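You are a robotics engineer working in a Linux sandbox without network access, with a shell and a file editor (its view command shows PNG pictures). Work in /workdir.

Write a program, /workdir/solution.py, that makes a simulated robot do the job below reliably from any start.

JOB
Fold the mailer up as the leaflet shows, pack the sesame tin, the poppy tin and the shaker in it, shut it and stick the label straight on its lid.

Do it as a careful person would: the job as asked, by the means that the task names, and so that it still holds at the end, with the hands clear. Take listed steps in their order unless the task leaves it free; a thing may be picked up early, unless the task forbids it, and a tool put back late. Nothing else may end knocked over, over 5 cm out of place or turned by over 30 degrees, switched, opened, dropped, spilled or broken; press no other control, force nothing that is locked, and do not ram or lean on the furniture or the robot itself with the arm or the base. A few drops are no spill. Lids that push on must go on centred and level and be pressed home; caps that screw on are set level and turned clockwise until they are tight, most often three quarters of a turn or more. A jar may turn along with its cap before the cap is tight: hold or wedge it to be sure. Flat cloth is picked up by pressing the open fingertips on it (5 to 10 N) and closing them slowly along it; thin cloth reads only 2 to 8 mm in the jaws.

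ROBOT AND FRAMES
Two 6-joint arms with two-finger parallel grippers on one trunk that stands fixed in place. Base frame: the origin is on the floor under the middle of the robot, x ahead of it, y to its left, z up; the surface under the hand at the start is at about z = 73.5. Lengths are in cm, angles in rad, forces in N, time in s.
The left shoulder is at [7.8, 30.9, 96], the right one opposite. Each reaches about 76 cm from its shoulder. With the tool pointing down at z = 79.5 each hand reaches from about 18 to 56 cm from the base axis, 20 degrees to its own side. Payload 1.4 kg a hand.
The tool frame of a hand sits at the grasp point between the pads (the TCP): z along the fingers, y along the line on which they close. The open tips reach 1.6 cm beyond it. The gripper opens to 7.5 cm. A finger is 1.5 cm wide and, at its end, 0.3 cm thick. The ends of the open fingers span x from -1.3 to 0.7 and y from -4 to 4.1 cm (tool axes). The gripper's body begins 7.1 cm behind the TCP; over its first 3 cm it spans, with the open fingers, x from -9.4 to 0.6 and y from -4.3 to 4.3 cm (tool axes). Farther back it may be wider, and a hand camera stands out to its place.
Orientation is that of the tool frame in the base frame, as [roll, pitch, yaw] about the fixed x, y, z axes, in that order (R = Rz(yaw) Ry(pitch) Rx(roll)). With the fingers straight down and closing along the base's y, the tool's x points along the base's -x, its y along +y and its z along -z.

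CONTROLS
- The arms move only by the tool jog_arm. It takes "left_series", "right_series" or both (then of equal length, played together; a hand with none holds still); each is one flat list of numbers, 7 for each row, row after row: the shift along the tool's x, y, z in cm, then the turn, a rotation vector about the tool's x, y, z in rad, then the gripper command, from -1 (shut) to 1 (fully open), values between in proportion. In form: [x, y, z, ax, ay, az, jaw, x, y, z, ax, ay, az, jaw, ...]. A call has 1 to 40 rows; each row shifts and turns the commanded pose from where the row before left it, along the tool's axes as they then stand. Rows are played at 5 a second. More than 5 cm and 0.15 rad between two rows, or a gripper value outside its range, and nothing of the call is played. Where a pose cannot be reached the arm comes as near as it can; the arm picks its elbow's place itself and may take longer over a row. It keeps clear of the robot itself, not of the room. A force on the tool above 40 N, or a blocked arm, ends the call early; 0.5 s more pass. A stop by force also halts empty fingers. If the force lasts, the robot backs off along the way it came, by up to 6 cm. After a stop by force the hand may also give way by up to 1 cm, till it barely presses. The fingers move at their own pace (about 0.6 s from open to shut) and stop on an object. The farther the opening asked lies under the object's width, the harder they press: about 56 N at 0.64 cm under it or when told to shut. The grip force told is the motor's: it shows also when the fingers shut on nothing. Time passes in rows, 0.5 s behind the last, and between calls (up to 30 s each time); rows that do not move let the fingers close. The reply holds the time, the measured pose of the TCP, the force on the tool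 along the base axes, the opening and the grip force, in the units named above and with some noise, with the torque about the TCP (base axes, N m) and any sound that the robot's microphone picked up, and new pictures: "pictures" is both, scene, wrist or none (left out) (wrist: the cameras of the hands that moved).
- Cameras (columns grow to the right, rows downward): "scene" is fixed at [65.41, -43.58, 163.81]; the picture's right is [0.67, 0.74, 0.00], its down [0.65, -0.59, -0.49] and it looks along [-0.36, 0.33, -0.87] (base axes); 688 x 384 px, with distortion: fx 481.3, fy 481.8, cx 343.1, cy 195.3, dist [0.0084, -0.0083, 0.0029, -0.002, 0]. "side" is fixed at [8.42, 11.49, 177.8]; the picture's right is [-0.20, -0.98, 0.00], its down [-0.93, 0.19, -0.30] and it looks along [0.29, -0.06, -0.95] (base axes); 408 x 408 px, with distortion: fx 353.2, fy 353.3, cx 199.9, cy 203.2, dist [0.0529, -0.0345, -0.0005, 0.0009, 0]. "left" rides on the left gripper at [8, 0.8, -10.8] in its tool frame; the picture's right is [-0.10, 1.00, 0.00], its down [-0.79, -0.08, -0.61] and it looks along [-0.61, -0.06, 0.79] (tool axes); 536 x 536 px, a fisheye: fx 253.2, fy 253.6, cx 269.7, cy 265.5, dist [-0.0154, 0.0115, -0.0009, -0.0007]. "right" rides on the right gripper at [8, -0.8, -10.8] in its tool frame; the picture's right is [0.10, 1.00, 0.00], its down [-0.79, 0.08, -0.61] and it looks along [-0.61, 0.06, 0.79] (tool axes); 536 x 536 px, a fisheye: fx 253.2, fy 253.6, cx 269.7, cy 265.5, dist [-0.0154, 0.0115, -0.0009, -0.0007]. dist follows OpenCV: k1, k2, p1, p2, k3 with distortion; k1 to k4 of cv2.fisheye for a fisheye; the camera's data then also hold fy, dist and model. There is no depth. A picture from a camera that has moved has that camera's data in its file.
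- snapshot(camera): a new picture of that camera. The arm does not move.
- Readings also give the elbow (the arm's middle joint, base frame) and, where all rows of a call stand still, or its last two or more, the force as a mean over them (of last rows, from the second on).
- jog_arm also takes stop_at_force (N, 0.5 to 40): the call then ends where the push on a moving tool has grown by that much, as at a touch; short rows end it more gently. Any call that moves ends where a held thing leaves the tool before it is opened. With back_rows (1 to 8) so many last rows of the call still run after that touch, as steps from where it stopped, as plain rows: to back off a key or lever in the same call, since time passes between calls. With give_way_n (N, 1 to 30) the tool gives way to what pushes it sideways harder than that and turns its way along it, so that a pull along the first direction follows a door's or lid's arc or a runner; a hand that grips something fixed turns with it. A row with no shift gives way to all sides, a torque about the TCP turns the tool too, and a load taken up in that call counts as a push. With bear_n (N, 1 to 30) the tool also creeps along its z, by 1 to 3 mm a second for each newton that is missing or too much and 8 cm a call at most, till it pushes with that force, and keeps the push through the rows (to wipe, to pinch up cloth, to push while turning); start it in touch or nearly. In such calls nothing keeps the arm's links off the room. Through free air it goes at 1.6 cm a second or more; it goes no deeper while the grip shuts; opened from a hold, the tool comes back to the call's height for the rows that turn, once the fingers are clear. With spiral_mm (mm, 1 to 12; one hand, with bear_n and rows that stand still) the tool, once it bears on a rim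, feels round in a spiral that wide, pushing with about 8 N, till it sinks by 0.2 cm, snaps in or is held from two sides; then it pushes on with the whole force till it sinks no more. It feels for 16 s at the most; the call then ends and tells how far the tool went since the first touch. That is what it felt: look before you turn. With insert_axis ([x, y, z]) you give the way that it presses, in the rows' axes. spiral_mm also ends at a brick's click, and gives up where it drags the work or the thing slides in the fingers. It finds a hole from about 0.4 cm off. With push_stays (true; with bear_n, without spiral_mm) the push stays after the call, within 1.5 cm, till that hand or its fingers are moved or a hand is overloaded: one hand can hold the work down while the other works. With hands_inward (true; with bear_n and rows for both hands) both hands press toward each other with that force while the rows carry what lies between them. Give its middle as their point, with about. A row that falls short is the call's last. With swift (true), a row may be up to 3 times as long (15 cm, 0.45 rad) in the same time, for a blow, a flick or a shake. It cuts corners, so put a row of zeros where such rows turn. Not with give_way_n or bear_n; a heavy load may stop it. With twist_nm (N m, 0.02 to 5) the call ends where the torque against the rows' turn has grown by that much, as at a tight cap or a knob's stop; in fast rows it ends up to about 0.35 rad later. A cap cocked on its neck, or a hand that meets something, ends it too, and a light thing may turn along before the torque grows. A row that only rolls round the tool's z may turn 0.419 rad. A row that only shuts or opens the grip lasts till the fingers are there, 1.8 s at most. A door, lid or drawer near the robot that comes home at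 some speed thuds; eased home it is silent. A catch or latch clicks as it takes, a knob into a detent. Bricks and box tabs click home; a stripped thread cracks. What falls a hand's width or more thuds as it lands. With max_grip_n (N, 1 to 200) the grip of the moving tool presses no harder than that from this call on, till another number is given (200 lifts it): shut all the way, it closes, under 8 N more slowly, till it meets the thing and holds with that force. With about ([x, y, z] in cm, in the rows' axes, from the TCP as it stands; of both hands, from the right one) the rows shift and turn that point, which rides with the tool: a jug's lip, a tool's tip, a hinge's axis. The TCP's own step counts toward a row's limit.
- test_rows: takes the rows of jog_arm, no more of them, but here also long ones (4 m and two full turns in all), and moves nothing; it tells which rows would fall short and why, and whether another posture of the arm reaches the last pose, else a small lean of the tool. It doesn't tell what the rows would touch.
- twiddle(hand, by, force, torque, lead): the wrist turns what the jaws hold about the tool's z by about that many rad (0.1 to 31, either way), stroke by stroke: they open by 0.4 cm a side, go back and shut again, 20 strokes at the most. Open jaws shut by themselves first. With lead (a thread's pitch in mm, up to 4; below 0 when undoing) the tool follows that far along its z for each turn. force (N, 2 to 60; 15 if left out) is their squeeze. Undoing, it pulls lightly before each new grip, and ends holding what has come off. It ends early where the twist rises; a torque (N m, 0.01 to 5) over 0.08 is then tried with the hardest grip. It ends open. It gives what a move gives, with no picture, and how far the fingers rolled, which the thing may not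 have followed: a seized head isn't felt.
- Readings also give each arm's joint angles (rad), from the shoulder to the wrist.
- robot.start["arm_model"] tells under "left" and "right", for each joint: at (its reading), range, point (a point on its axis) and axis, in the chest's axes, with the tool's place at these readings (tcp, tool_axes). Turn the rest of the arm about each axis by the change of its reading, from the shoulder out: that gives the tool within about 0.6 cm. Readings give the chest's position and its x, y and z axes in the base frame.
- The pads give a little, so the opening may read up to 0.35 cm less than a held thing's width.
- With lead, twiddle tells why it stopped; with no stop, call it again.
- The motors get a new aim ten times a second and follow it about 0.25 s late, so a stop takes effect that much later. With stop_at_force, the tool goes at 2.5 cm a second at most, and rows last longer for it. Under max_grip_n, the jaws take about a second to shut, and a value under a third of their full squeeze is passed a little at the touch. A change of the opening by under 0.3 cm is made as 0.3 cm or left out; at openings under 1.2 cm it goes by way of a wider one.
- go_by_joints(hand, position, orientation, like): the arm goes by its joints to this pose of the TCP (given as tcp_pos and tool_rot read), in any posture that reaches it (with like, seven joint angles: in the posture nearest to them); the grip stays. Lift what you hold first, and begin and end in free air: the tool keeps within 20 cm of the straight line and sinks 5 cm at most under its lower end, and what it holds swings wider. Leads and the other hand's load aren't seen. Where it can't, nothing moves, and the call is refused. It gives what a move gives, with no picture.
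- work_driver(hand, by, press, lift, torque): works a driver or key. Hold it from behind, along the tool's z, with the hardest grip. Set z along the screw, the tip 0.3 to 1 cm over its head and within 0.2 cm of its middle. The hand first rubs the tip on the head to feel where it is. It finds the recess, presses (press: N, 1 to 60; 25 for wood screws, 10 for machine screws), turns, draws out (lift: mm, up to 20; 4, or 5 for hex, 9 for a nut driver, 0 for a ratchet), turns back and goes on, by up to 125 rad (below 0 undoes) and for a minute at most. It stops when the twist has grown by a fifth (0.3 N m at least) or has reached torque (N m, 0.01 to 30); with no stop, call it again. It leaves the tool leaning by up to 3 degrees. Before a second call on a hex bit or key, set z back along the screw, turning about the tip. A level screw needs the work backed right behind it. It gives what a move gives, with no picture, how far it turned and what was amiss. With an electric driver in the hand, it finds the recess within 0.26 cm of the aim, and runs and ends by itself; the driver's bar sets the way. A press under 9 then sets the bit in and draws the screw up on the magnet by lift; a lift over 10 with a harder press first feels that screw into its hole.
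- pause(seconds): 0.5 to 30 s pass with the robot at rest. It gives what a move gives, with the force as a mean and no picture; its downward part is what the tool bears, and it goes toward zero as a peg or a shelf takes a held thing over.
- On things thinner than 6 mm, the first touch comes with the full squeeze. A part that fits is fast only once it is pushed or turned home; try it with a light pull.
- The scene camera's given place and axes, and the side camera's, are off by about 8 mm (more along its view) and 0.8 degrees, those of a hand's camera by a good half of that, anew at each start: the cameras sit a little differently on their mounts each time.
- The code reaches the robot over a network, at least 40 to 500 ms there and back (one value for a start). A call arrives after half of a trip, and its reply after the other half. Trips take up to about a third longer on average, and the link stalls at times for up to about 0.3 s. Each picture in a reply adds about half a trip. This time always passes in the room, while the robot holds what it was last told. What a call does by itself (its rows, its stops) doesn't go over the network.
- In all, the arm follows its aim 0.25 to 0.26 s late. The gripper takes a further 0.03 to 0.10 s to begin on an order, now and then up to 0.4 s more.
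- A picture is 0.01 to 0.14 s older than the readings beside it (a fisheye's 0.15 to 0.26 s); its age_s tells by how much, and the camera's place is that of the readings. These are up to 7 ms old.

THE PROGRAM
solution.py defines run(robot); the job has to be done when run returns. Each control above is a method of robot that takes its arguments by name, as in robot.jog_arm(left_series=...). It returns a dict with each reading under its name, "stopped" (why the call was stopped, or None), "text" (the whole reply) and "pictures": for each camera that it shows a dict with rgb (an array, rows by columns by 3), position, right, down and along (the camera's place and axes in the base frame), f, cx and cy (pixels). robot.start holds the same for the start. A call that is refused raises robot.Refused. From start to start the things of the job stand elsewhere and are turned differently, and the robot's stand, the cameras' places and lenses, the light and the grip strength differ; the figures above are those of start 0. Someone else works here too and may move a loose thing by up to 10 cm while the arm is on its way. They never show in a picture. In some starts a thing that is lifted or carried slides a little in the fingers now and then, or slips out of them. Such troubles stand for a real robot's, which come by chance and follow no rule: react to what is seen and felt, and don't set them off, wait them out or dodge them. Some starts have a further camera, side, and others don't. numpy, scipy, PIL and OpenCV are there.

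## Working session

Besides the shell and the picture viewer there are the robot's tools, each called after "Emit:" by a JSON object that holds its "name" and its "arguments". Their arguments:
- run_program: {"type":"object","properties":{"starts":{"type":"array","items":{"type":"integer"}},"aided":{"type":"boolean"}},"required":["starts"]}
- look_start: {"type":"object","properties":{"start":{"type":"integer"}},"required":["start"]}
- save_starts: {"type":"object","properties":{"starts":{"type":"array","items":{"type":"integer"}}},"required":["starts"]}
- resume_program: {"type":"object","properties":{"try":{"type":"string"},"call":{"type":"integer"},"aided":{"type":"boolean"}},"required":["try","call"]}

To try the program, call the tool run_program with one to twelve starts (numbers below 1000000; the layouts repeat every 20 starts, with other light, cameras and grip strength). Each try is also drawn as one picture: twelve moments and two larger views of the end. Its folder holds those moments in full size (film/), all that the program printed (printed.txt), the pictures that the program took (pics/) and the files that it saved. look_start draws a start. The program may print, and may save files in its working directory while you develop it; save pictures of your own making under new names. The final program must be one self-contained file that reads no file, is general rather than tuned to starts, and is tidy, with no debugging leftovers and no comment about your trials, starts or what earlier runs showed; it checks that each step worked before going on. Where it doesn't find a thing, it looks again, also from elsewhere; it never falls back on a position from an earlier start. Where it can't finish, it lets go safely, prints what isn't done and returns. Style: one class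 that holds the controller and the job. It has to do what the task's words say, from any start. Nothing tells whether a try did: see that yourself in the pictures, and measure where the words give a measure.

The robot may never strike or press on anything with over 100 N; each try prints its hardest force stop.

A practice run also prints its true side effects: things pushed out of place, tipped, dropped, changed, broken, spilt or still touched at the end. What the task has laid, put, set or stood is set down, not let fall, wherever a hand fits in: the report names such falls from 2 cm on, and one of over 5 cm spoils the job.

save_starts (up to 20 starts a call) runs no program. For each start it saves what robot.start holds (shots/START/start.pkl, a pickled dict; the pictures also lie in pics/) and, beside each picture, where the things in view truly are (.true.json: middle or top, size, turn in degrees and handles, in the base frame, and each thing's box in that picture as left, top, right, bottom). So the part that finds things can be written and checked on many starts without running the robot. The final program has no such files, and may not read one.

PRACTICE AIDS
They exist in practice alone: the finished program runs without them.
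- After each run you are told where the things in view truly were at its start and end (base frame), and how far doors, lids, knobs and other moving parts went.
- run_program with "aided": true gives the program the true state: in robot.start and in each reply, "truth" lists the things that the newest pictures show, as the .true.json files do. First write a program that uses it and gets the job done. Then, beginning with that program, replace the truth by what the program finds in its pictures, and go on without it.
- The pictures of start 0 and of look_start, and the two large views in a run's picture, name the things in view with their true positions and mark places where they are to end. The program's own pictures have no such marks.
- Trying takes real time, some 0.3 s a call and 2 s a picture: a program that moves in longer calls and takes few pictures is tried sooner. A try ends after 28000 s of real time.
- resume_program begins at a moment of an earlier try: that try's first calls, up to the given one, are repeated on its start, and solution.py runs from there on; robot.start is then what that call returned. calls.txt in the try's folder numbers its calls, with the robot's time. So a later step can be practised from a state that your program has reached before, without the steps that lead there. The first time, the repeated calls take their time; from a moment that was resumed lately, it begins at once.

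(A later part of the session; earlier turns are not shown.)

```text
truly, at the start (base frame, cm): mailer middle [32.3, 1.7, 73.6], turned -110.0 degrees; sesame tin middle [34.6, 33.0, 74.7], turned 116.0 degrees; mailer inside top [32.7, 1.6, 73.8], turned -110.0 degrees; poppy tin middle [53.1, 24.3, 74.7], turned -133.0 degrees; shaker middle [46.4, 34.4, 75.2], turned 132.0 degrees; label middle [42.8, -35.0, 81.0], turned -120.0 degrees; mailer front wall middle [24.3, 4.6, 73.6], turned to 0.0 degrees (shut 90.0, open 0.0); mailer right outer wall middle [27.6, -11.2, 73.6], turned to 0.0 degrees (shut 90.0, open 0.0); mailer right front ear middle [19.9, -7.6, 73.6], turned to -0.0 degrees (shut 90.0, open 0.0); mailer right wall top middle [26.5, -14.3, 73.6], turned to 0.0 degrees (shut 90.0, open 0.0); mailer back wall middle [40.3, -1.2, 73.6], turned to -0.0 degrees (shut 90.0, open 0.0); mailer right back ear middle [35.8, -13.4, 73.6], turned to 0.0 degrees (shut 90.0, open 0.0); mailer left front ear middle [28.8, 16.8, 73.6], turned to -0.0 degrees (shut 90.0, open 0.0); mailer right inner wall middle [25.4, -17.2, 73.6], turned to 0.0 degrees (shut 90.0, open 0.0); mailer left inner wall middle [39.2, 20.7, 73.6], turned to 0.0 degrees (shut 90.0, open 0.0); mailer left wall top middle [38.1, 17.7, 73.6], turned to 0.0 degrees (shut 90.0, open 0.0)
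truly, at the end (base frame, cm): mailer middle [44.0, 5.2, 73.6], turned -59.0 degrees; sesame tin middle [48.9, 0.9, 75.0], turned 52.0 degrees; mailer inside top [44.3, 5.5, 73.8], turned -59.0 degrees; shaker middle [42.0, 11.1, 75.5], turned 64.0 degrees; label middle [45.7, 3.7, 79.4], turned -58.0 degrees; mailer left wall top middle [38.5, 14.2, 79.5], turned to 82.1 degrees (shut 90.0, open 0.0); mailer left back ear middle [41.2, 15.8, 76.4], turned to 89.5 degrees (shut 90.0, open 0.0); mailer left outer wall middle [38.3, 14.5, 76.6], turned to 89.6 degrees (shut 90.0, open 0.0); mailer left inner wall middle [38.7, 13.9, 76.7], turned to 97.1 degrees (shut 90.0, open 0.0); mailer left lid wing middle [39.2, 13.1, 77.1], turned to 102.9 degrees (shut 90.0, open 0.0); mailer right front ear middle [46.7, -5.4, 76.4], turned to 89.7 degrees (shut 90.0, open 0.0); mailer right wall top middle [49.5, -3.7, 79.5], turned to 82.9 degrees (shut 90.0, open 0.0); mailer left front ear middle [35.8, 12.5, 76.4], turned to 89.7 degrees (shut 90.0, open 0.0); mailer right outer wall middle [49.6, -4.0, 76.6], turned to 89.6 degrees (shut 90.0, open 0.0); mailer right lid wing middle [48.9, -2.8, 77.1], turned to 97.6 degrees (shut 90.0, open 0.0); mailer right inner wall middle [49.3, -3.4, 76.7], turned to 96.3 degrees (shut 90.0, open 0.0)
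truly, parts that move: mailer front wall turns from 90 (shut) to 0 (open) degrees: 0 at the start, 0 to 151.2 on the way, 89.4 at the end; mailer right outer wall turns from 90 (shut) to 0 (open) degrees: 0 at the start, 0 to 90 on the way, 89.6 at the end; mailer right front ear turns from 90 (shut) to 0 (open) degrees: -0 at the start, -36.6 to 172.1 on the way, 89.7 at the end; mailer right wall top turns from 90 (shut) to 0 (open) degrees: 0 at the start, 0 to 90.3 on the way, 82.9 at the end; mailer back wall turns from 90 (shut) to 0 (open) degrees: -0 at the start, -0 to 92.4 on the way, 91 at the end; mailer right back ear turns from 90 (shut) to 0 (open) degrees: 0 at the start, 0 to 91.6 on the way, 89.5 at the end; mailer left front ear turns from 90 (shut) to 0 (open) degrees: -0 at the start, -36.6 to 172.1 on the way, 89.7 at the end; mailer right inner wall turns from 90 (shut) to 0 (open) degrees: 0 at the start, 0 to 110.6 on the way, 96.3 at the end
While trying to shut the lid: the finger slid off the tuck flap
While trying to shut the lid: the finger slid off the tuck flap

start 30: the program ran to its end; ended at 736 s after 151 calls; force stops 0; side effects: none; picture: runs/064_start30/film.png
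truly, at the start (base frame, cm): mailer middle [35.1, -11.0, 73.6], turned -76.0 degrees; sesame tin middle [51.0, 29.3, 74.7], turned -170.0 degrees; mailer inside top [35.5, -10.9, 73.8], turned -76.0 degrees; poppy tin middle [57.1, 15.7, 74.7], turned 38.0 degrees; shaker middle [40.4, 22.3, 75.2], turned -137.0 degrees; label middle [35.4, -40.6, 81.0], turned -105.0 degrees; mailer front wall middle [26.8, -13.1, 73.6], turned to 0.0 degrees (shut 90.0, open 0.0); mailer right front ear middle [30.1, -25.6, 73.6], turned to -0.0 degrees (shut 90.0, open 0.0); mailer right outer wall middle [38.5, -24.3, 73.6], turned to 0.0 degrees (shut 90.0, open 0.0); mailer back wall middle [43.4, -8.9, 73.6], turned to -0.0 degrees (shut 90.0, open 0.0); mailer left front ear middle [23.8, -0.5, 73.6], turned to -0.0 degrees (shut 90.0, open 0.0); mailer right wall top middle [39.3, -27.4, 73.6], turned to 0.0 degrees (shut 90.0, open 0.0); mailer left outer wall middle [31.7, 2.4, 73.6], turned to 0.0 degrees (shut 90.0, open 0.0); mailer right back ear middle [46.5, -21.5, 73.6], turned to 0.0 degrees (shut 90.0, open 0.0); mailer right inner wall middle [40.1, -30.5, 73.6], turned to 0.0 degrees (shut 90.0, open 0.0); mailer left wall top middle [31.0, 5.5, 73.6], turned to 0.0 degrees (shut 90.0, open 0.0)
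truly, at the end (base frame, cm): mailer middle [44.6, 5.6, 73.6], turned -63.0 degrees; sesame tin middle [48.6, 0.6, 75.0], turned 126.0 degrees; mailer inside top [45.0, 5.8, 73.8], turned -63.0 degrees; poppy tin middle [45.3, 6.7, 75.0], turned -8.0 degrees; shaker middle [42.5, 11.3, 75.5], turned 172.0 degrees; label middle [45.3, 3.5, 79.4], turned -65.0 degrees; mailer left wall top middle [39.9, 15.0, 79.5], turned to 84.1 degrees (shut 90.0, open 0.0); mailer left back ear middle [42.6, 16.4, 76.4], turned to 89.5 degrees (shut 90.0, open 0.0); mailer left outer wall middle [39.7, 15.3, 76.6], turned to 89.6 degrees (shut 90.0, open 0.0); mailer left inner wall middle [40.0, 14.6, 76.7], turned to 95.2 degrees (shut 90.0, open 0.0); mailer right front ear middle [46.5, -5.2, 76.4], turned to 89.9 degrees (shut 90.0, open 0.0); mailer left lid wing middle [40.5, 13.8, 77.1], turned to 103.2 degrees (shut 90.0, open 0.0); mailer right wall top middle [49.4, -3.8, 79.5], turned to 83.6 degrees (shut 90.0, open 0.0); mailer left front ear middle [37.0, 13.5, 76.4], turned to 89.7 degrees (shut 90.0, open 0.0); mailer right outer wall middle [49.5, -4.1, 76.6], turned to 89.6 degrees (shut 90.0, open 0.0); mailer right lid wing middle [49.0, -2.8, 77.1], turned to 97.0 degrees (shut 90.0, open 0.0)
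truly, parts that move: mailer front wall turns from 90 (shut) to 0 (open) degrees: 0 at the start, 0 to 156.4 on the way, 89.4 at the end; mailer right front ear turns from 90 (shut) to 0 (open) degrees: -0 at the start, -53.6 to 172.1 on the way, 89.9 at the end; mailer right outer wall turns from 90 (shut) to 0 (open) degrees: 0 at the start, 0 to 90 on the way, 89.6 at the end; mailer back wall turns from 90 (shut) to 0 (open) degrees: -0 at the start, -0 to 92.4 on the way, 91 at the end; mailer left front ear turns from 90 (shut) to 0 (open) degrees: -0 at the start, -53.6 to 172.1 on the way, 89.7 at the end; mailer right wall top turns from 90 (shut) to 0 (open) degrees: 0 at the start, 0 to 83.6 on the way, 83.6 at the end; mailer left outer wall turns from 90 (shut) to 0 (open) degrees: 0 at the start, -1.3 to 90.3 on the way, 89.6 at the end; mailer right back ear turns from 90 (shut) to 0 (open) degrees: 0 at the start, 0 to 91.2 on the way, 89.5 at the end

start 32: the program ran to its end; ended at 787 s after 164 calls; force stops 0; side effects: none; picture: runs/064_start32/film.png
truly, at the start (base frame, cm): mailer middle [32.6, -5.9, 73.6], turned -124.0 degrees; sesame tin middle [39.4, 32.4, 74.7], turned -75.0 degrees; mailer inside top [33.0, -6.1, 73.8], turned -124.0 degrees; poppy tin middle [51.9, 33.0, 74.7], turned 64.0 degrees; shaker middle [50.1, 16.4, 75.2], turned 139.0 degrees; label middle [50.9, -33.4, 81.0], turned -121.0 degrees; mailer front wall middle [25.5, -1.2, 73.6], turned to 0.0 degrees (shut 90.0, open 0.0); mailer right front ear middle [18.5, -12.0, 73.6], turned to -0.0 degrees (shut 90.0, open 0.0); mailer right outer wall middle [25.0, -17.3, 73.6], turned to 0.0 degrees (shut 90.0, open 0.0); mailer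 right wall top middle [23.2, -20.0, 73.6], turned to 0.0 degrees (shut 90.0, open 0.0); mailer back wall middle [39.8, -10.6, 73.6], turned to -0.0 degrees (shut 90.0, open 0.0); mailer right back ear middle [32.5, -21.3, 73.6], turned to 0.0 degrees (shut 90.0, open 0.0); mailer right inner wall middle [21.5, -22.7, 73.6], turned to 0.0 degrees (shut 90.0, open 0.0); mailer left front ear middle [32.8, 9.6, 73.6], turned to -0.0 degrees (shut 90.0, open 0.0); mailer left outer wall middle [40.3, 5.6, 73.6], turned to 0.0 degrees (shut 90.0, open 0.0); mailer left back ear middle [46.8, 0.3, 73.6], turned to 0.0 degrees (shut 90.0, open 0.0)
truly, at the end (base frame, cm): mailer middle [30.4, 11.5, 73.6], turned -73.0 degrees; sesame tin middle [33.6, 5.0, 75.0], turned -150.0 degrees; mailer inside top [30.7, 11.6, 73.8], turned -73.0 degrees; poppy tin middle [32.0, 10.9, 75.0], turned -15.0 degrees; shaker middle [30.3, 17.7, 75.5], turned 58.0 degrees; label middle [50.9, -33.4, 81.0], turned -121.0 degrees; mailer right lid wing middle [34.3, 3.0, 83.4], turned to 100.0 degrees (shut 90.0, open 0.0); mailer left lid wing middle [28.9, 20.7, 83.5], turned to 102.8 degrees (shut 90.0, open 0.0); mailer right wall top middle [33.4, 1.5, 79.5], turned to 83.2 degrees (shut 90.0, open 0.0); mailer left wall top middle [27.3, 21.6, 79.5], turned to 82.2 degrees (shut 90.0, open 0.0); mailer right front ear middle [30.4, 0.6, 76.4], turned to 89.6 degrees (shut 90.0, open 0.0); mailer right outer wall middle [33.5, 1.1, 76.6], turned to 89.6 degrees (shut 90.0, open 0.0); mailer right inner wall middle [33.3, 1.8, 76.7], turned to 96.0 degrees (shut 90.0, open 0.0); mailer left back ear middle [30.3, 22.5, 76.4], turned to 89.5 degrees (shut 90.0, open 0.0); mailer left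 outer wall middle [27.2, 21.9, 76.6], turned to 89.6 degrees (shut 90.0, open 0.0); mailer left inner wall middle [27.4, 21.2, 76.7], turned to 97.0 degrees (shut 90.0, open 0.0)
truly, parts that move: mailer front wall turns from 90 (shut) to 0 (open) degrees: 0 at the start, 0 to 153.4 on the way, 89.7 at the end; mailer right front ear turns from 90 (shut) to 0 (open) degrees: -0 at the start, -44.2 to 172.1 on the way, 89.6 at the end; mailer right outer wall turns from 90 (shut) to 0 (open) degrees: 0 at the start, 0 to 90.4 on the way, 89.6 at the end; mailer right wall top turns from 90 (shut) to 0 (open) degrees: 0 at the start, 0 to 98.7 on the way, 83.2 at the end; mailer back wall turns from 90 (shut) to 0 (open) degrees: -0 at the start, -0 to 92.4 on the way, 89.7 at the end; mailer right back ear turns from 90 (shut) to 0 (open) degrees: 0 at the start, -0.1 to 91.3 on the way, 89.5 at the end; mailer right inner wall turns from 90 (shut) to 0 (open) degrees: 0 at the start, 0 to 110.8 on the way, 96 at the end; mailer left front ear turns from 90 (shut) to 0 (open) degrees: -0 at the start, -44.2 to 172.1 on the way, 89.5 at the end
While trying to shut the lid: the finger slid off the tuck flap
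While trying to shut the lid: the finger slid off the tuck flap
While trying to shut the lid: the finger slid off the tuck flap
While trying to shut the lid: the mailer has moved
While trying to shut the lid: the finger slid off the tuck flap

start 34: the program ran to its end; ended at 845 s after 159 calls; force stops 0; side effects: none; picture: runs/064_start34/film.png
truly, at the start (base frame, cm): mailer middle [24.1, 1.3, 73.6], turned -102.0 degrees; sesame tin middle [39.5, 25.3, 74.7], turned -103.0 degrees; mailer inside top [24.5, 1.2, 73.8], turned -102.0 degrees; poppy tin middle [42.7, 34.9, 74.7], turned 168.0 degrees; shaker middle [55.3, 33.0, 75.2], turned -76.0 degrees; label middle [36.8, -28.6, 81.0], turned -123.0 degrees; mailer back wall middle [32.5, -0.5, 73.6], turned to -0.0 degrees (shut 90.0, open 0.0); mailer right back ear middle [29.7, -13.2, 73.6], turned to 0.0 degrees (shut 90.0, open 0.0); mailer right outer wall middle [21.3, -12.2, 73.6], turned to 0.0 degrees (shut 90.0, open 0.0); mailer lid middle [40.7, -2.2, 73.6], turned to -0.0 degrees (shut 90.0, open 0.0); mailer front wall middle [15.7, 3.0, 73.6], turned to -0.0 degrees (shut 90.0, open 0.0); mailer right wall top middle [20.6, -15.4, 73.6], turned to 0.0 degrees (shut 90.0, open 0.0); mailer right lid wing middle [38.4, -13.8, 73.6], turned to 0.0 degrees (shut 90.0, open 0.0); mailer left inner wall middle [28.2, 21.0, 73.6], turned to 0.0 degrees (shut 90.0, open 0.0); mailer right front ear middle [13.2, -9.7, 73.6], turned to -0.0 degrees (shut 90.0, open 0.0); mailer left wall top middle [27.5, 17.9, 73.6], turned to 0.0 degrees (shut 90.0, open 0.0)
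truly, at the end (base frame, cm): mailer middle [44.3, 5.5, 73.6], turned -62.0 degrees; sesame tin middle [48.1, 1.6, 75.0], turned -157.0 degrees; mailer inside top [44.7, 5.7, 73.8], turned -62.0 degrees; poppy tin middle [45.1, 6.9, 75.0], turned 97.0 degrees; shaker middle [42.2, 11.7, 75.5], turned -144.0 degrees; label middle [46.1, 3.1, 79.4], turned -62.0 degrees; mailer left wall top middle [39.4, 14.8, 79.5], turned to 82.3 degrees (shut 90.0, open 0.0); mailer left back ear middle [42.1, 16.2, 76.4], turned to 89.5 degrees (shut 90.0, open 0.0); mailer right front ear middle [46.4, -5.3, 76.4], turned to 89.8 degrees (shut 90.0, open 0.0); mailer right wall top middle [49.3, -3.8, 79.5], turned to 83.0 degrees (shut 90.0, open 0.0); mailer left outer wall middle [39.2, 15.1, 76.6], turned to 89.6 degrees (shut 90.0, open 0.0); mailer left inner wall middle [39.6, 14.5, 76.7], turned to 96.9 degrees (shut 90.0, open 0.0); mailer left lid wing middle [40.0, 13.8, 77.1], turned to 100.5 degrees (shut 90.0, open 0.0); mailer right outer wall middle [49.4, -4.1, 76.6], turned to 89.6 degrees (shut 90.0, open 0.0); mailer right inner wall middle [49.1, -3.4, 76.7], turned to 96.3 degrees (shut 90.0, open 0.0); mailer left front ear middle [36.6, 13.3, 76.4], turned to 89.6 degrees (shut 90.0, open 0.0)
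truly, parts that move: mailer back wall turns from 90 (shut) to 0 (open) degrees: -0 at the start, -0 to 92.4 on the way, 91 at the end; mailer right back ear turns from 90 (shut) to 0 (open) degrees: 0 at the start, 0 to 91.3 on the way, 89.5 at the end; mailer right outer wall turns from 90 (shut) to 0 (open) degrees: 0 at the start, 0 to 90 on the way, 89.6 at the end; mailer lid turns from 90 (shut) to 0 (open) degrees: -0 at the start, -0.9 to 91.4 on the way, 91.4 at the end; mailer front wall turns from 90 (shut) to 0 (open) degrees: -0 at the start, -0 to 150.3 on the way, 89.4 at the end; mailer right wall top turns from 90 (shut) to 0 (open) degrees: 0 at the start, 0 to 86.7 on the way, 83 at the end; mailer right lid wing turns from 90 (shut) to 0 (open) degrees: 0 at the start, 0 to 172 on the way, 100.4 at the end; mailer left inner wall turns from 90 (shut) to 0 (open) degrees: 0 at the start, 0 to 108.9 on the way, 96.9 at the end
While trying to set the sesame tin aside: the sesame tin has moved

start 35: the program ran to its end; ended at 857 s after 179 calls; force stops 0; side effects: none; picture: runs/064_start35/film.png
truly, at the start (base frame, cm): mailer middle [35.4, 6.1, 73.6], turned -102.0 degrees; sesame tin middle [48.6, 30.6, 74.7], turned 19.0 degrees; mailer inside top [35.8, 6.1, 73.8], turned -102.0 degrees; poppy tin middle [61.1, 30.6, 74.7], turned 165.0 degrees; shaker middle [65.7, 39.2, 75.2], turned -172.0 degrees; label middle [59.0, -25.9, 81.0], turned -83.0 degrees; mailer right front ear middle [24.4, -4.7, 73.6], turned to -0.0 degrees (shut 90.0, open 0.0); mailer front wall middle [27.0, 8.0, 73.6], turned to 0.0 degrees (shut 90.0, open 0.0); mailer right outer wall middle [32.4, -7.3, 73.6], turned to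 0.0 degrees (shut 90.0, open 0.0); mailer right wall top middle [31.7, -10.4, 73.6], turned to 0.0 degrees (shut 90.0, open 0.0); mailer right inner wall middle [31.0, -13.5, 73.6], turned to 0.0 degrees (shut 90.0, open 0.0); mailer right back ear middle [40.8, -8.3, 73.6], turned to 0.0 degrees (shut 90.0, open 0.0); mailer back wall middle [43.7, 4.3, 73.6], turned to -0.0 degrees (shut 90.0, open 0.0); mailer left front ear middle [29.9, 20.6, 73.6], turned to -0.0 degrees (shut 90.0, open 0.0); mailer left outer wall middle [38.3, 19.6, 73.6], turned to 0.0 degrees (shut 90.0, open 0.0); mailer right lid wing middle [49.5, -9.1, 73.6], turned to 0.0 degrees (shut 90.0, open 0.0)
truly, at the end (base frame, cm): mailer middle [34.1, 12.5, 73.6], turned -89.0 degrees; sesame tin middle [35.5, 5.9, 75.0], turned -67.0 degrees; mailer inside top [34.5, 12.5, 73.8], turned -89.0 degrees; poppy tin middle [36.0, 13.1, 75.0], turned 76.0 degrees; shaker middle [35.3, 18.8, 75.5], turned 88.0 degrees; label middle [59.0, -25.9, 81.0], turned -83.0 degrees; mailer left lid wing middle [34.7, 21.8, 82.8], turned to 102.8 degrees (shut 90.0, open 0.0); mailer right lid wing middle [35.1, 3.2, 82.8], turned to 100.0 degrees (shut 90.0, open 0.0); mailer left wall top middle [33.9, 23.0, 79.5], turned to 82.3 degrees (shut 90.0, open 0.0); mailer right wall top middle [34.4, 2.0, 79.5], turned to 82.3 degrees (shut 90.0, open 0.0); mailer left outer wall middle [33.9, 23.4, 76.6], turned to 89.6 degrees (shut 90.0, open 0.0); mailer right outer wall middle [34.4, 1.7, 76.6], turned to 89.6 degrees (shut 90.0, open 0.0); mailer left inner wall middle [33.9, 22.7, 76.7], turned to 96.9 degrees (shut 90.0, open 0.0); mailer right front ear middle [31.2, 1.9, 76.4], turned to 89.5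 degrees (shut 90.0, open 0.0); mailer left front ear middle [30.7, 23.0, 76.4], turned to 89.5 degrees (shut 90.0, open 0.0); mailer right inner wall middle [34.4, 2.4, 76.7], turned to 97.0 degrees (shut 90.0, open 0.0)
truly, parts that move: mailer right front ear turns from 90 (shut) to 0 (open) degrees: -0 at the start, -35.7 to 172.1 on the way, 89.5 at the end; mailer front wall turns from 90 (shut) to 0 (open) degrees: 0 at the start, 0 to 151 on the way, 89.6 at the end; mailer right outer wall turns from 90 (shut) to 0 (open) degrees: 0 at the start, 0 to 90.4 on the way, 89.6 at the end; mailer right wall top turns from 90 (shut) to 0 (open) degrees: 0 at the start, 0 to 82.5 on the way, 82.3 at the end; mailer right inner wall turns from 90 (shut) to 0 (open) degrees: 0 at the start, -0.1 to 108.9 on the way, 97 at the end; mailer right back ear turns from 90 (shut) to 0 (open) degrees: 0 at the start, 0 to 91.1 on the way, 89.5 at the end; mailer back wall turns from 90 (shut) to 0 (open) degrees: -0 at the start, -0 to 91.7 on the way, 89.8 at the end; mailer left front ear turns from 90 (shut) to 0 (open) degrees: -0 at the start, -35.7 to 172.1 on the way, 89.5 at the end
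While trying to crease the front wall: the front wall wasn't pressed down
While trying to shut the lid: the finger slid off the tuck flap
While trying to shut the lid: the finger slid off the tuck flap
While trying to shut the lid: the finger slid off the tuck flap
While trying to shut the lid: the finger slid off the tuck flap
While trying to shut the lid: the mailer has moved

start 36: the program ran to its end; ended at 818 s after 153 calls; force stops 0; side effects: none; picture: runs/064_start36/film.png
truly, at the start (base frame, cm): mailer middle [28.3, -1.7, 73.6], turned -89.0 degrees; sesame tin middle [66.3, 25.2, 74.7], turned -146.0 degrees; mailer inside top [28.7, -1.7, 73.8], turned -89.0 degrees; poppy tin middle [54.9, 18.0, 74.7], turned -46.0 degrees; shaker middle [45.6, 27.9, 75.2], turned 151.0 degrees; label middle [48.3, -29.9, 81.0], turned -102.0 degrees; mailer front wall middle [19.8, -1.9, 73.6], turned to -0.0 degrees (shut 90.0, open 0.0); mailer right outer wall middle [28.6, -15.4, 73.6], turned to 0.0 degrees (shut 90.0, open 0.0); mailer back wall middle [36.9, -1.5, 73.6], turned to -0.0 degrees (shut 90.0, open 0.0); mailer right front ear middle [20.2, -14.9, 73.6], turned to -0.0 degrees (shut 90.0, open 0.0); mailer right wall top middle [28.7, -18.7, 73.6], turned to 0.0 degrees (shut 90.0, open 0.0); mailer right back ear middle [37.0, -14.5, 73.6], turned to 0.0 degrees (shut 90.0, open 0.0); mailer left inner wall middle [27.8, 18.5, 73.6], turned to 0.0 degrees (shut 90.0, open 0.0); mailer left wall top middle [27.9, 15.3, 73.6], turned to 0.0 degrees (shut 90.0, open 0.0); mailer left outer wall middle [28.0, 12.1, 73.6], turned to 0.0 degrees (shut 90.0, open 0.0); mailer right inner wall middle [28.8, -21.9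, 73.6], turned to 0.0 degrees (shut 90.0, open 0.0)
truly, at the end (base frame, cm): mailer middle [44.2, 5.3, 73.6], turned -63.0 degrees; sesame tin middle [47.7, 0.6, 75.0], turned 154.0 degrees; poppy tin middle [44.9, 6.3, 75.0], turned -96.0 degrees; label middle [45.6, 3.2, 79.4], turned -64.0 degrees; mailer left wall top middle [39.5, 14.7, 79.5], turned to 83.6 degrees (shut 90.0, open 0.0); mailer left back ear middle [42.3, 16.1, 76.4], turned to 89.5 degrees (shut 90.0, open 0.0); mailer left outer wall middle [39.4, 15.0, 76.6], turned to 89.6 degrees (shut 90.0, open 0.0); mailer right wall top middle [48.9, -4.1, 79.5], turned to 81.6 degrees (shut 90.0, open 0.0); mailer right front ear middle [46.1, -5.6, 76.4], turned to 89.7 degrees (shut 90.0, open 0.0); mailer left inner wall middle [39.7, 14.3, 76.7], turned to 95.7 degrees (shut 90.0, open 0.0); mailer left lid wing middle [40.2, 13.5, 77.1], turned to 103.2 degrees (shut 90.0, open 0.0); mailer left front ear middle [36.7, 13.2, 76.4], turned to 89.8 degrees (shut 90.0, open 0.0); mailer right outer wall middle [49.1, -4.4, 76.6], turned to 89.6 degrees (shut 90.0, open 0.0); mailer right inner wall middle [48.8, -3.8, 76.7], turned to 97.6 degrees (shut 90.0, open 0.0); mailer right lid wing middle [48.4, -3.0, 77.1], turned to 100.6 degrees (shut 90.0, open 0.0); mailer front wall middle [39.1, 2.7, 76.5], turned to 89.4 degrees (shut 90.0, open 0.0)
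truly, parts that move: mailer front wall turns from 90 (shut) to 0 (open) degrees: -0 at the start, -0 to 153.1 on the way, 89.4 at the end; mailer right outer wall turns from 90 (shut) to 0 (open) degrees: 0 at the start, 0 to 90.4 on the way, 89.6 at the end; mailer back wall turns from 90 (shut) to 0 (open) degrees: -0 at the start, -0 to 92.4 on the way, 91 at the end; mailer right front ear turns from 90 (shut) to 0 (open) degrees: -0 at the start, -43.2 to 172.1 on the way, 89.7 at the end; mailer right wall top turns from 90 (shut) to 0 (open) degrees: 0 at the start, 0 to 82.7 on the way, 81.6 at the end; mailer right back ear turns from 90 (shut) to 0 (open) degrees: 0 at the start, 0 to 91.5 on the way, 89.5 at the end; mailer left inner wall turns from 90 (shut) to 0 (open) degrees: 0 at the start, 0 to 102.4 on the way, 95.7 at the end; mailer left wall top turns from 90 (shut) to 0 (open) degrees: 0 at the start, 0 to 84.7 on the way, 83.6 at the end
While trying to set the shaker aside: the shaker has moved

start 37: the program ran to its end; ended at 767 s after 141 calls; force stops 0; side effects: none; picture: runs/064_start37/film.png
truly, at the start (base frame, cm): mailer middle [35.2, 12.8, 73.6], turned -79.0 degrees; sesame tin middle [66.7, 27.2, 74.7], turned -76.0 degrees; mailer inside top [35.6, 12.8, 73.8], turned -79.0 degrees; poppy tin middle [70.3, 38.1, 74.7], turned 177.0 degrees; shaker middle [47.2, 46.8, 75.2], turned 51.0 degrees; label middle [56.1, -16.1, 81.0], turned -64.0 degrees; mailer right front ear middle [29.5, -1.6, 73.6], turned to -0.0 degrees (shut 90.0, open 0.0); mailer right outer wall middle [37.9, -0.7, 73.6], turned to 0.0 degrees (shut 90.0, open 0.0); mailer right wall top middle [38.6, -3.9, 73.6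], turned to 0.0 degrees (shut 90.0, open 0.0); mailer right inner wall middle [39.2, -7.0, 73.6], turned to 0.0 degrees (shut 90.0, open 0.0); mailer front wall middle [26.8, 11.1, 73.6], turned to 0.0 degrees (shut 90.0, open 0.0); mailer left outer wall middle [32.5, 26.2, 73.6], turned to 0.0 degrees (shut 90.0, open 0.0); mailer left wall top middle [31.8, 29.4, 73.6], turned to 0.0 degrees (shut 90.0, open 0.0); mailer left inner wall middle [31.2, 32.5, 73.6], turned to 0.0 degrees (shut 90.0, open 0.0); mailer left back ear middle [40.9, 27.2, 73.6], turned to 0.0 degrees (shut 90.0, open 0.0); mailer left front ear middle [24.4, 23.8, 73.6], turned to -0.0 degrees (shut 90.0, open 0.0)
truly, at the end (base frame, cm): mailer middle [44.3, 5.6, 73.6], turned -63.0 degrees; sesame tin middle [48.1, 0.7, 75.0], turned -139.0 degrees; poppy tin middle [45.4, 5.6, 75.0], turned 106.0 degrees; label middle [45.4, 3.8, 79.4], turned -63.0 degrees; mailer left wall top middle [39.6, 14.9, 79.5], turned to 82.3 degrees (shut 90.0, open 0.0); mailer left back ear middle [42.4, 16.3, 76.4], turned to 89.5 degrees (shut 90.0, open 0.0); mailer left outer wall middle [39.4, 15.2, 76.6], turned to 89.6 degrees (shut 90.0, open 0.0); mailer right front ear middle [46.2, -5.3, 76.4], turned to 89.7 degrees (shut 90.0, open 0.0); mailer right wall top middle [49.1, -3.8, 79.5], turned to 82.9 degrees (shut 90.0, open 0.0); mailer left inner wall middle [39.8, 14.6, 76.7], turned to 96.9 degrees (shut 90.0, open 0.0); mailer left lid wing middle [40.2, 13.8, 77.1], turned to 103.2 degrees (shut 90.0, open 0.0); mailer left front ear middle [36.8, 13.5, 76.4], turned to 89.5 degrees (shut 90.0, open 0.0); mailer right outer wall middle [49.2, -4.1, 76.6], turned to 89.6 degrees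 (shut 90.0, open 0.0); mailer right inner wall middle [48.9, -3.5, 76.7], turned to 96.3 degrees (shut 90.0, open 0.0); mailer right lid wing middle [48.6, -2.7, 77.1], turned to 100.2 degrees (shut 90.0, open 0.0); mailer front wall middle [39.3, 3.0, 76.5], turned to 89.3 degrees (shut 90.0, open 0.0)
truly, parts that move: mailer right front ear turns from 90 (shut) to 0 (open) degrees: -0 at the start, -46 to 172.1 on the way, 89.7 at the end; mailer right outer wall turns from 90 (shut) to 0 (open) degrees: 0 at the start, 0 to 90 on the way, 89.6 at the end; mailer right wall top turns from 90 (shut) to 0 (open) degrees: 0 at the start, 0 to 89.8 on the way, 82.9 at the end; mailer right inner wall turns from 90 (shut) to 0 (open) degrees: 0 at the start, 0 to 110.6 on the way, 96.3 at the end; mailer front wall turns from 90 (shut) to 0 (open) degrees: 0 at the start, 0 to 153.9 on the way, 89.3 at the end; mailer left outer wall turns from 90 (shut) to 0 (open) degrees: 0 at the start, -0.1 to 90.4 on the way, 89.6 at the end; mailer left wall top turns from 90 (shut) to 0 (open) degrees: 0 at the start, 0 to 84 on the way, 82.3 at the end; mailer left inner wall turns from 90 (shut) to 0 (open) degrees: 0 at the start, 0 to 110.4 on the way, 96.9 at the end

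start 38: the program ran to its end; ended at 177 s after 60 calls; force stops 0; side effects: none; picture: runs/064_start38/film.png
truly, at the start (base frame, cm): mailer middle [31.3, -11.3, 73.6], turned -85.0 degrees; sesame tin middle [52.9, 13.5, 74.7], turned 140.0 degrees; mailer inside top [31.7, -11.2, 73.8], turned -85.0 degrees; poppy tin middle [29.3, 16.6, 74.7], turned -83.0 degrees; shaker middle [42.8, 26.6, 75.2], turned -108.0 degrees; label middle [41.1, -33.5, 81.0], turned -127.0 degrees; mailer front wall middle [22.8, -12.0, 73.6], turned to 0.0 degrees (shut 90.0, open 0.0); mailer back wall middle [39.8, -10.5, 73.6], turned to -0.0 degrees (shut 90.0, open 0.0); mailer right outer wall middle [32.4, -25.0, 73.6], turned to 0.0 degrees (shut 90.0, open 0.0); mailer left inner wall middle [29.6, 8.8, 73.6], turned to 0.0 degrees (shut 90.0, open 0.0); mailer left wall top middle [29.9, 5.7, 73.6], turned to 0.0 degrees (shut 90.0, open 0.0); mailer right front ear middle [24.0, -24.9, 73.6], turned to -0.0 degrees (shut 90.0, open 0.0); mailer right back ear middle [40.7, -23.5, 73.6], turned to 0.0 degrees (shut 90.0, open 0.0); mailer left outer wall middle [30.1, 2.5, 73.6], turned to 0.0 degrees (shut 90.0, open 0.0); mailer right wall top middle [32.7, -28.2, 73.6], turned to 0.0 degrees (shut 90.0, open 0.0); mailer left back ear middle [38.6, 2.4, 73.6], turned to 0.0 degrees (shut 90.0, open 0.0)
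truly, at the end (base frame, cm): mailer middle [31.3, -11.3, 73.6], turned -85.0 degrees; sesame tin middle [52.9, 13.5, 74.7], turned 140.0 degrees; mailer inside top [31.7, -11.2, 73.8], turned -85.0 degrees; poppy tin middle [29.2, 16.9, 74.7], turned -82.0 degrees; shaker middle [42.1, 44.9, 75.2], turned -81.0 degrees; label middle [41.1, -33.5, 81.0], turned -127.0 degrees; mailer right outer wall middle [32.4, -25.0, 73.6], turned to 0.0 degrees (shut 90.0, open 0.0); mailer right wall top middle [32.7, -28.2, 73.6], turned to 0.0 degrees (shut 90.0, open 0.0); mailer right inner wall middle [33.0, -31.3, 73.6], turned to 0.0 degrees (shut 90.0, open 0.0); mailer left inner wall middle [29.6, 8.8, 73.6], turned to 0.0 degrees (shut 90.0, open 0.0); mailer right back ear middle [40.7, -23.5, 73.6], turned to 0.0 degrees (shut 90.0, open 0.0); mailer right front ear middle [24.0, -24.9, 73.6], turned to -0.0 degrees (shut 90.0, open 0.0); mailer left wall top middle [29.9, 5.7, 73.6], turned to 0.0 degrees (shut 90.0, open 0.0); label feeder middle [44.2, -35.8, 77.2], turned -127.0 degrees; mailer left outer wall middle [30.1, 2.5, 73.6], turned to 0.0 degrees (shut 90.0, open 0.0); mailer left back ear middle [38.6, 2.4, 73.6], turned to 0.0 degrees (shut 90.0, open 0.0)
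truly, parts that move: mailer front wall turns from 90 (shut) to 0 (open) degrees: 0 at the start, 0 to 0 on the way, 0 at the end; mailer back wall turns from 90 (shut) to 0 (open) degrees: -0 at the start, -0 to -0 on the way, -0 at the end; mailer right outer wall turns from 90 (shut) to 0 (open) degrees: 0 at the start, 0 to 0 on the way, 0 at the end; mailer left inner wall turns from 90 (shut) to 0 (open) degrees: 0 at the start, 0 to 0 on the way, 0 at the end; mailer left wall top turns from 90 (shut) to 0 (open) degrees: 0 at the start, 0 to 0 on the way, 0 at the end; mailer right front ear turns from 90 (shut) to 0 (open) degrees: -0 at the start, -0 to -0 on the way, -0 at the end; mailer right back ear turns from 90 (shut) to 0 (open) degrees: 0 at the start, 0 to 0 on the way, 0 at the end; mailer left outer wall turns from 90 (shut) to 0 (open) degrees: 0 at the start, 0 to 0 on the way, 0 at the end
While trying to set the poppy tin aside: a pose was out of reach
While trying to set the poppy tin aside: a pose was out of reach
While trying to set the poppy tin aside: a pose was out of reach
While trying to set the poppy tin aside: a pose was out of reach
While trying to set the poppy tin aside: a pose was out of reach

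start 39: the program ran to its end; ended at 731 s after 146 calls; force stops 0; side effects: none; picture: runs/064_start39/film.png
truly, at the start (base frame, cm): mailer middle [37.5, 8.9, 73.6], turned -76.0 degrees; sesame tin middle [49.0, 44.3, 74.7], turned 37.0 degrees; mailer inside top [37.9, 9.0, 73.8], turned -76.0 degrees; poppy tin middle [44.7, 33.3, 74.7], turned 7.0 degrees; shaker middle [63.6, 32.8, 75.2], turned 37.0 degrees; label middle [52.0, -17.6, 81.0], turned -80.0 degrees; mailer left inner wall middle [32.6, 28.5, 73.6], turned to 0.0 degrees (shut 90.0, open 0.0); mailer left wall top middle [33.4, 25.4, 73.6], turned to 0.0 degrees (shut 90.0, open 0.0); mailer right front ear middle [32.5, -5.7, 73.6], turned to -0.0 degrees (shut 90.0, open 0.0); mailer left outer wall middle [34.2, 22.2, 73.6], turned to 0.0 degrees (shut 90.0, open 0.0); mailer left front ear middle [26.2, 19.4, 73.6], turned to -0.0 degrees (shut 90.0, open 0.0); mailer front wall middle [29.2, 6.8, 73.6], turned to 0.0 degrees (shut 90.0, open 0.0); mailer left back ear middle [42.5, 23.5, 73.6], turned to 0.0 degrees (shut 90.0, open 0.0); mailer right outer wall middle [40.9, -4.4, 73.6], turned to 0.0 degrees (shut 90.0, open 0.0); mailer right wall top middle [41.7, -7.6, 73.6], turned to 0.0 degrees (shut 90.0, open 0.0); mailer right inner wall middle [42.4, -10.7, 73.6], turned to 0.0 degrees (shut 90.0, open 0.0)
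truly, at the end (base frame, cm): mailer middle [57.3, 26.7, 73.6], turned -111.0 degrees; sesame tin middle [55.7, 19.6, 75.0], turned -91.0 degrees; mailer inside top [57.6, 26.6, 73.8], turned -111.0 degrees; poppy tin middle [58.2, 26.2, 75.0], turned -103.0 degrees; shaker middle [58.9, 31.7, 75.5], turned -74.0 degrees; label middle [52.0, -17.6, 81.0], turned -80.0 degrees; mailer tuck flap middle [54.1, 27.9, 87.9], turned to 63.3 degrees (shut 90.0, open 0.0); mailer front wall middle [52.0, 28.7, 76.5], turned to 89.5 degrees (shut 90.0, open 0.0); mailer left lid wing middle [61.2, 35.1, 82.8], turned to 102.8 degrees (shut 90.0, open 0.0); mailer left front ear middle [58.0, 37.6, 76.4], turned to 89.5 degrees (shut 90.0, open 0.0); mailer lid middle [59.5, 25.8, 83.9], turned to 35.1 degrees (shut 90.0, open 0.0); mailer left wall top middle [61.0, 36.5, 79.5], turned to 81.7 degrees (shut 90.0, open 0.0); label feeder middle [55.7, -16.9, 77.2], turned -80.0 degrees; mailer left inner wall middle [60.9, 36.2, 76.7], turned to 97.5 degrees (shut 90.0, open 0.0); mailer right lid wing middle [54.5, 17.8, 82.8], turned to 100.0 degrees (shut 90.0, open 0.0); mailer left outer wall middle [61.1, 36.8, 76.6], turned to 89.6 degrees (shut 90.0, open 0.0)
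truly, parts that move: mailer left inner wall turns from 90 (shut) to 0 (open) degrees: 0 at the start, 0 to 109.5 on the way, 97.5 at the end; mailer left wall top turns from 90 (shut) to 0 (open) degrees: 0 at the start, 0 to 85.7 on the way, 81.7 at the end; mailer right front ear turns from 90 (shut) to 0 (open) degrees: -0 at the start, -44 to 172.1 on the way, 89.5 at the end; mailer left outer wall turns from 90 (shut) to 0 (open) degrees: 0 at the start, 0 to 90.1 on the way, 89.6 at the end; mailer left front ear turns from 90 (shut) to 0 (open) degrees: -0 at the start, -44 to 172.1 on the way, 89.5 at the end; mailer front wall turns from 90 (shut) to 0 (open) degrees: 0 at the start, 0 to 153.4 on the way, 89.5 at the end; mailer left back ear turns from 90 (shut) to 0 (open) degrees: 0 at the start, 0 to 91.1 on the way, 89.5 at the end; mailer right outer wall turns from 90 (shut) to 0 (open) degrees: 0 at the start, 0 to 90.4 on the way, 89.5 at the end
While trying to shut the lid: the mailer has moved
While trying to shut the lid: the mailer has moved
While trying to shut the lid: the mailer has moved
While trying to shut the lid: the front wall was missed
While trying to shut the lid: the front wall was missed
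```

```bash
cd /workdir/dev; ls; wc -l src/*.py
```

```text
A.npy
ba.py
c1.py
cal.pkl
cam.py
dry.py
dry2.py
e1.py
e10.py
e11.py
e12.py
e13.py
e14.py
e15.py
e16.py
e17.py
e18.py
e19.py
e2.py
e20.py
e21.py
e22.py
e23.py
e24.py
e3.py
e4.py
e5.py
e6.py
e7.py
e8.py
e9.py
ed.py
errs.pkl
f1.py
f2.py
f3.py
fc.pkl
fitflat.py
flat.pkl
flat2.pkl
fr.py
fr2.py
gshape.py
harness.py
kc.py
kin.py
kp.py
lay.py
lay2.py
lib0.py
lib1.py
lv.py
mk.sh
mont.py
p.py
pf.py
prim.py
pv.py
pv2.py
rect.py
sh.py
show.sh
src
src_062
src_063b
t1.py
t10.py
t11.py
t12.py
t13.py
t14.py
t15.py
t16.py
t17.py
t18.py
t19.py
t2.py
t20.py
t21.py
t3.py
t4.py
t5.py
t6.py
t7.py
t8.py
t9.py
tab.py
tips.pkl
top.py
truth.py
v.png
v1.py
v2.png
v2.py
v3.py
v_left.png
v_right.png
v_scene.png
v_side.png
vt.py
  276 src/a_geometry.py
  145 src/b_vision.py
  152 src/c_finders.py
  484 src/d_control.py
  892 src/e_job.py
 1949 total
```

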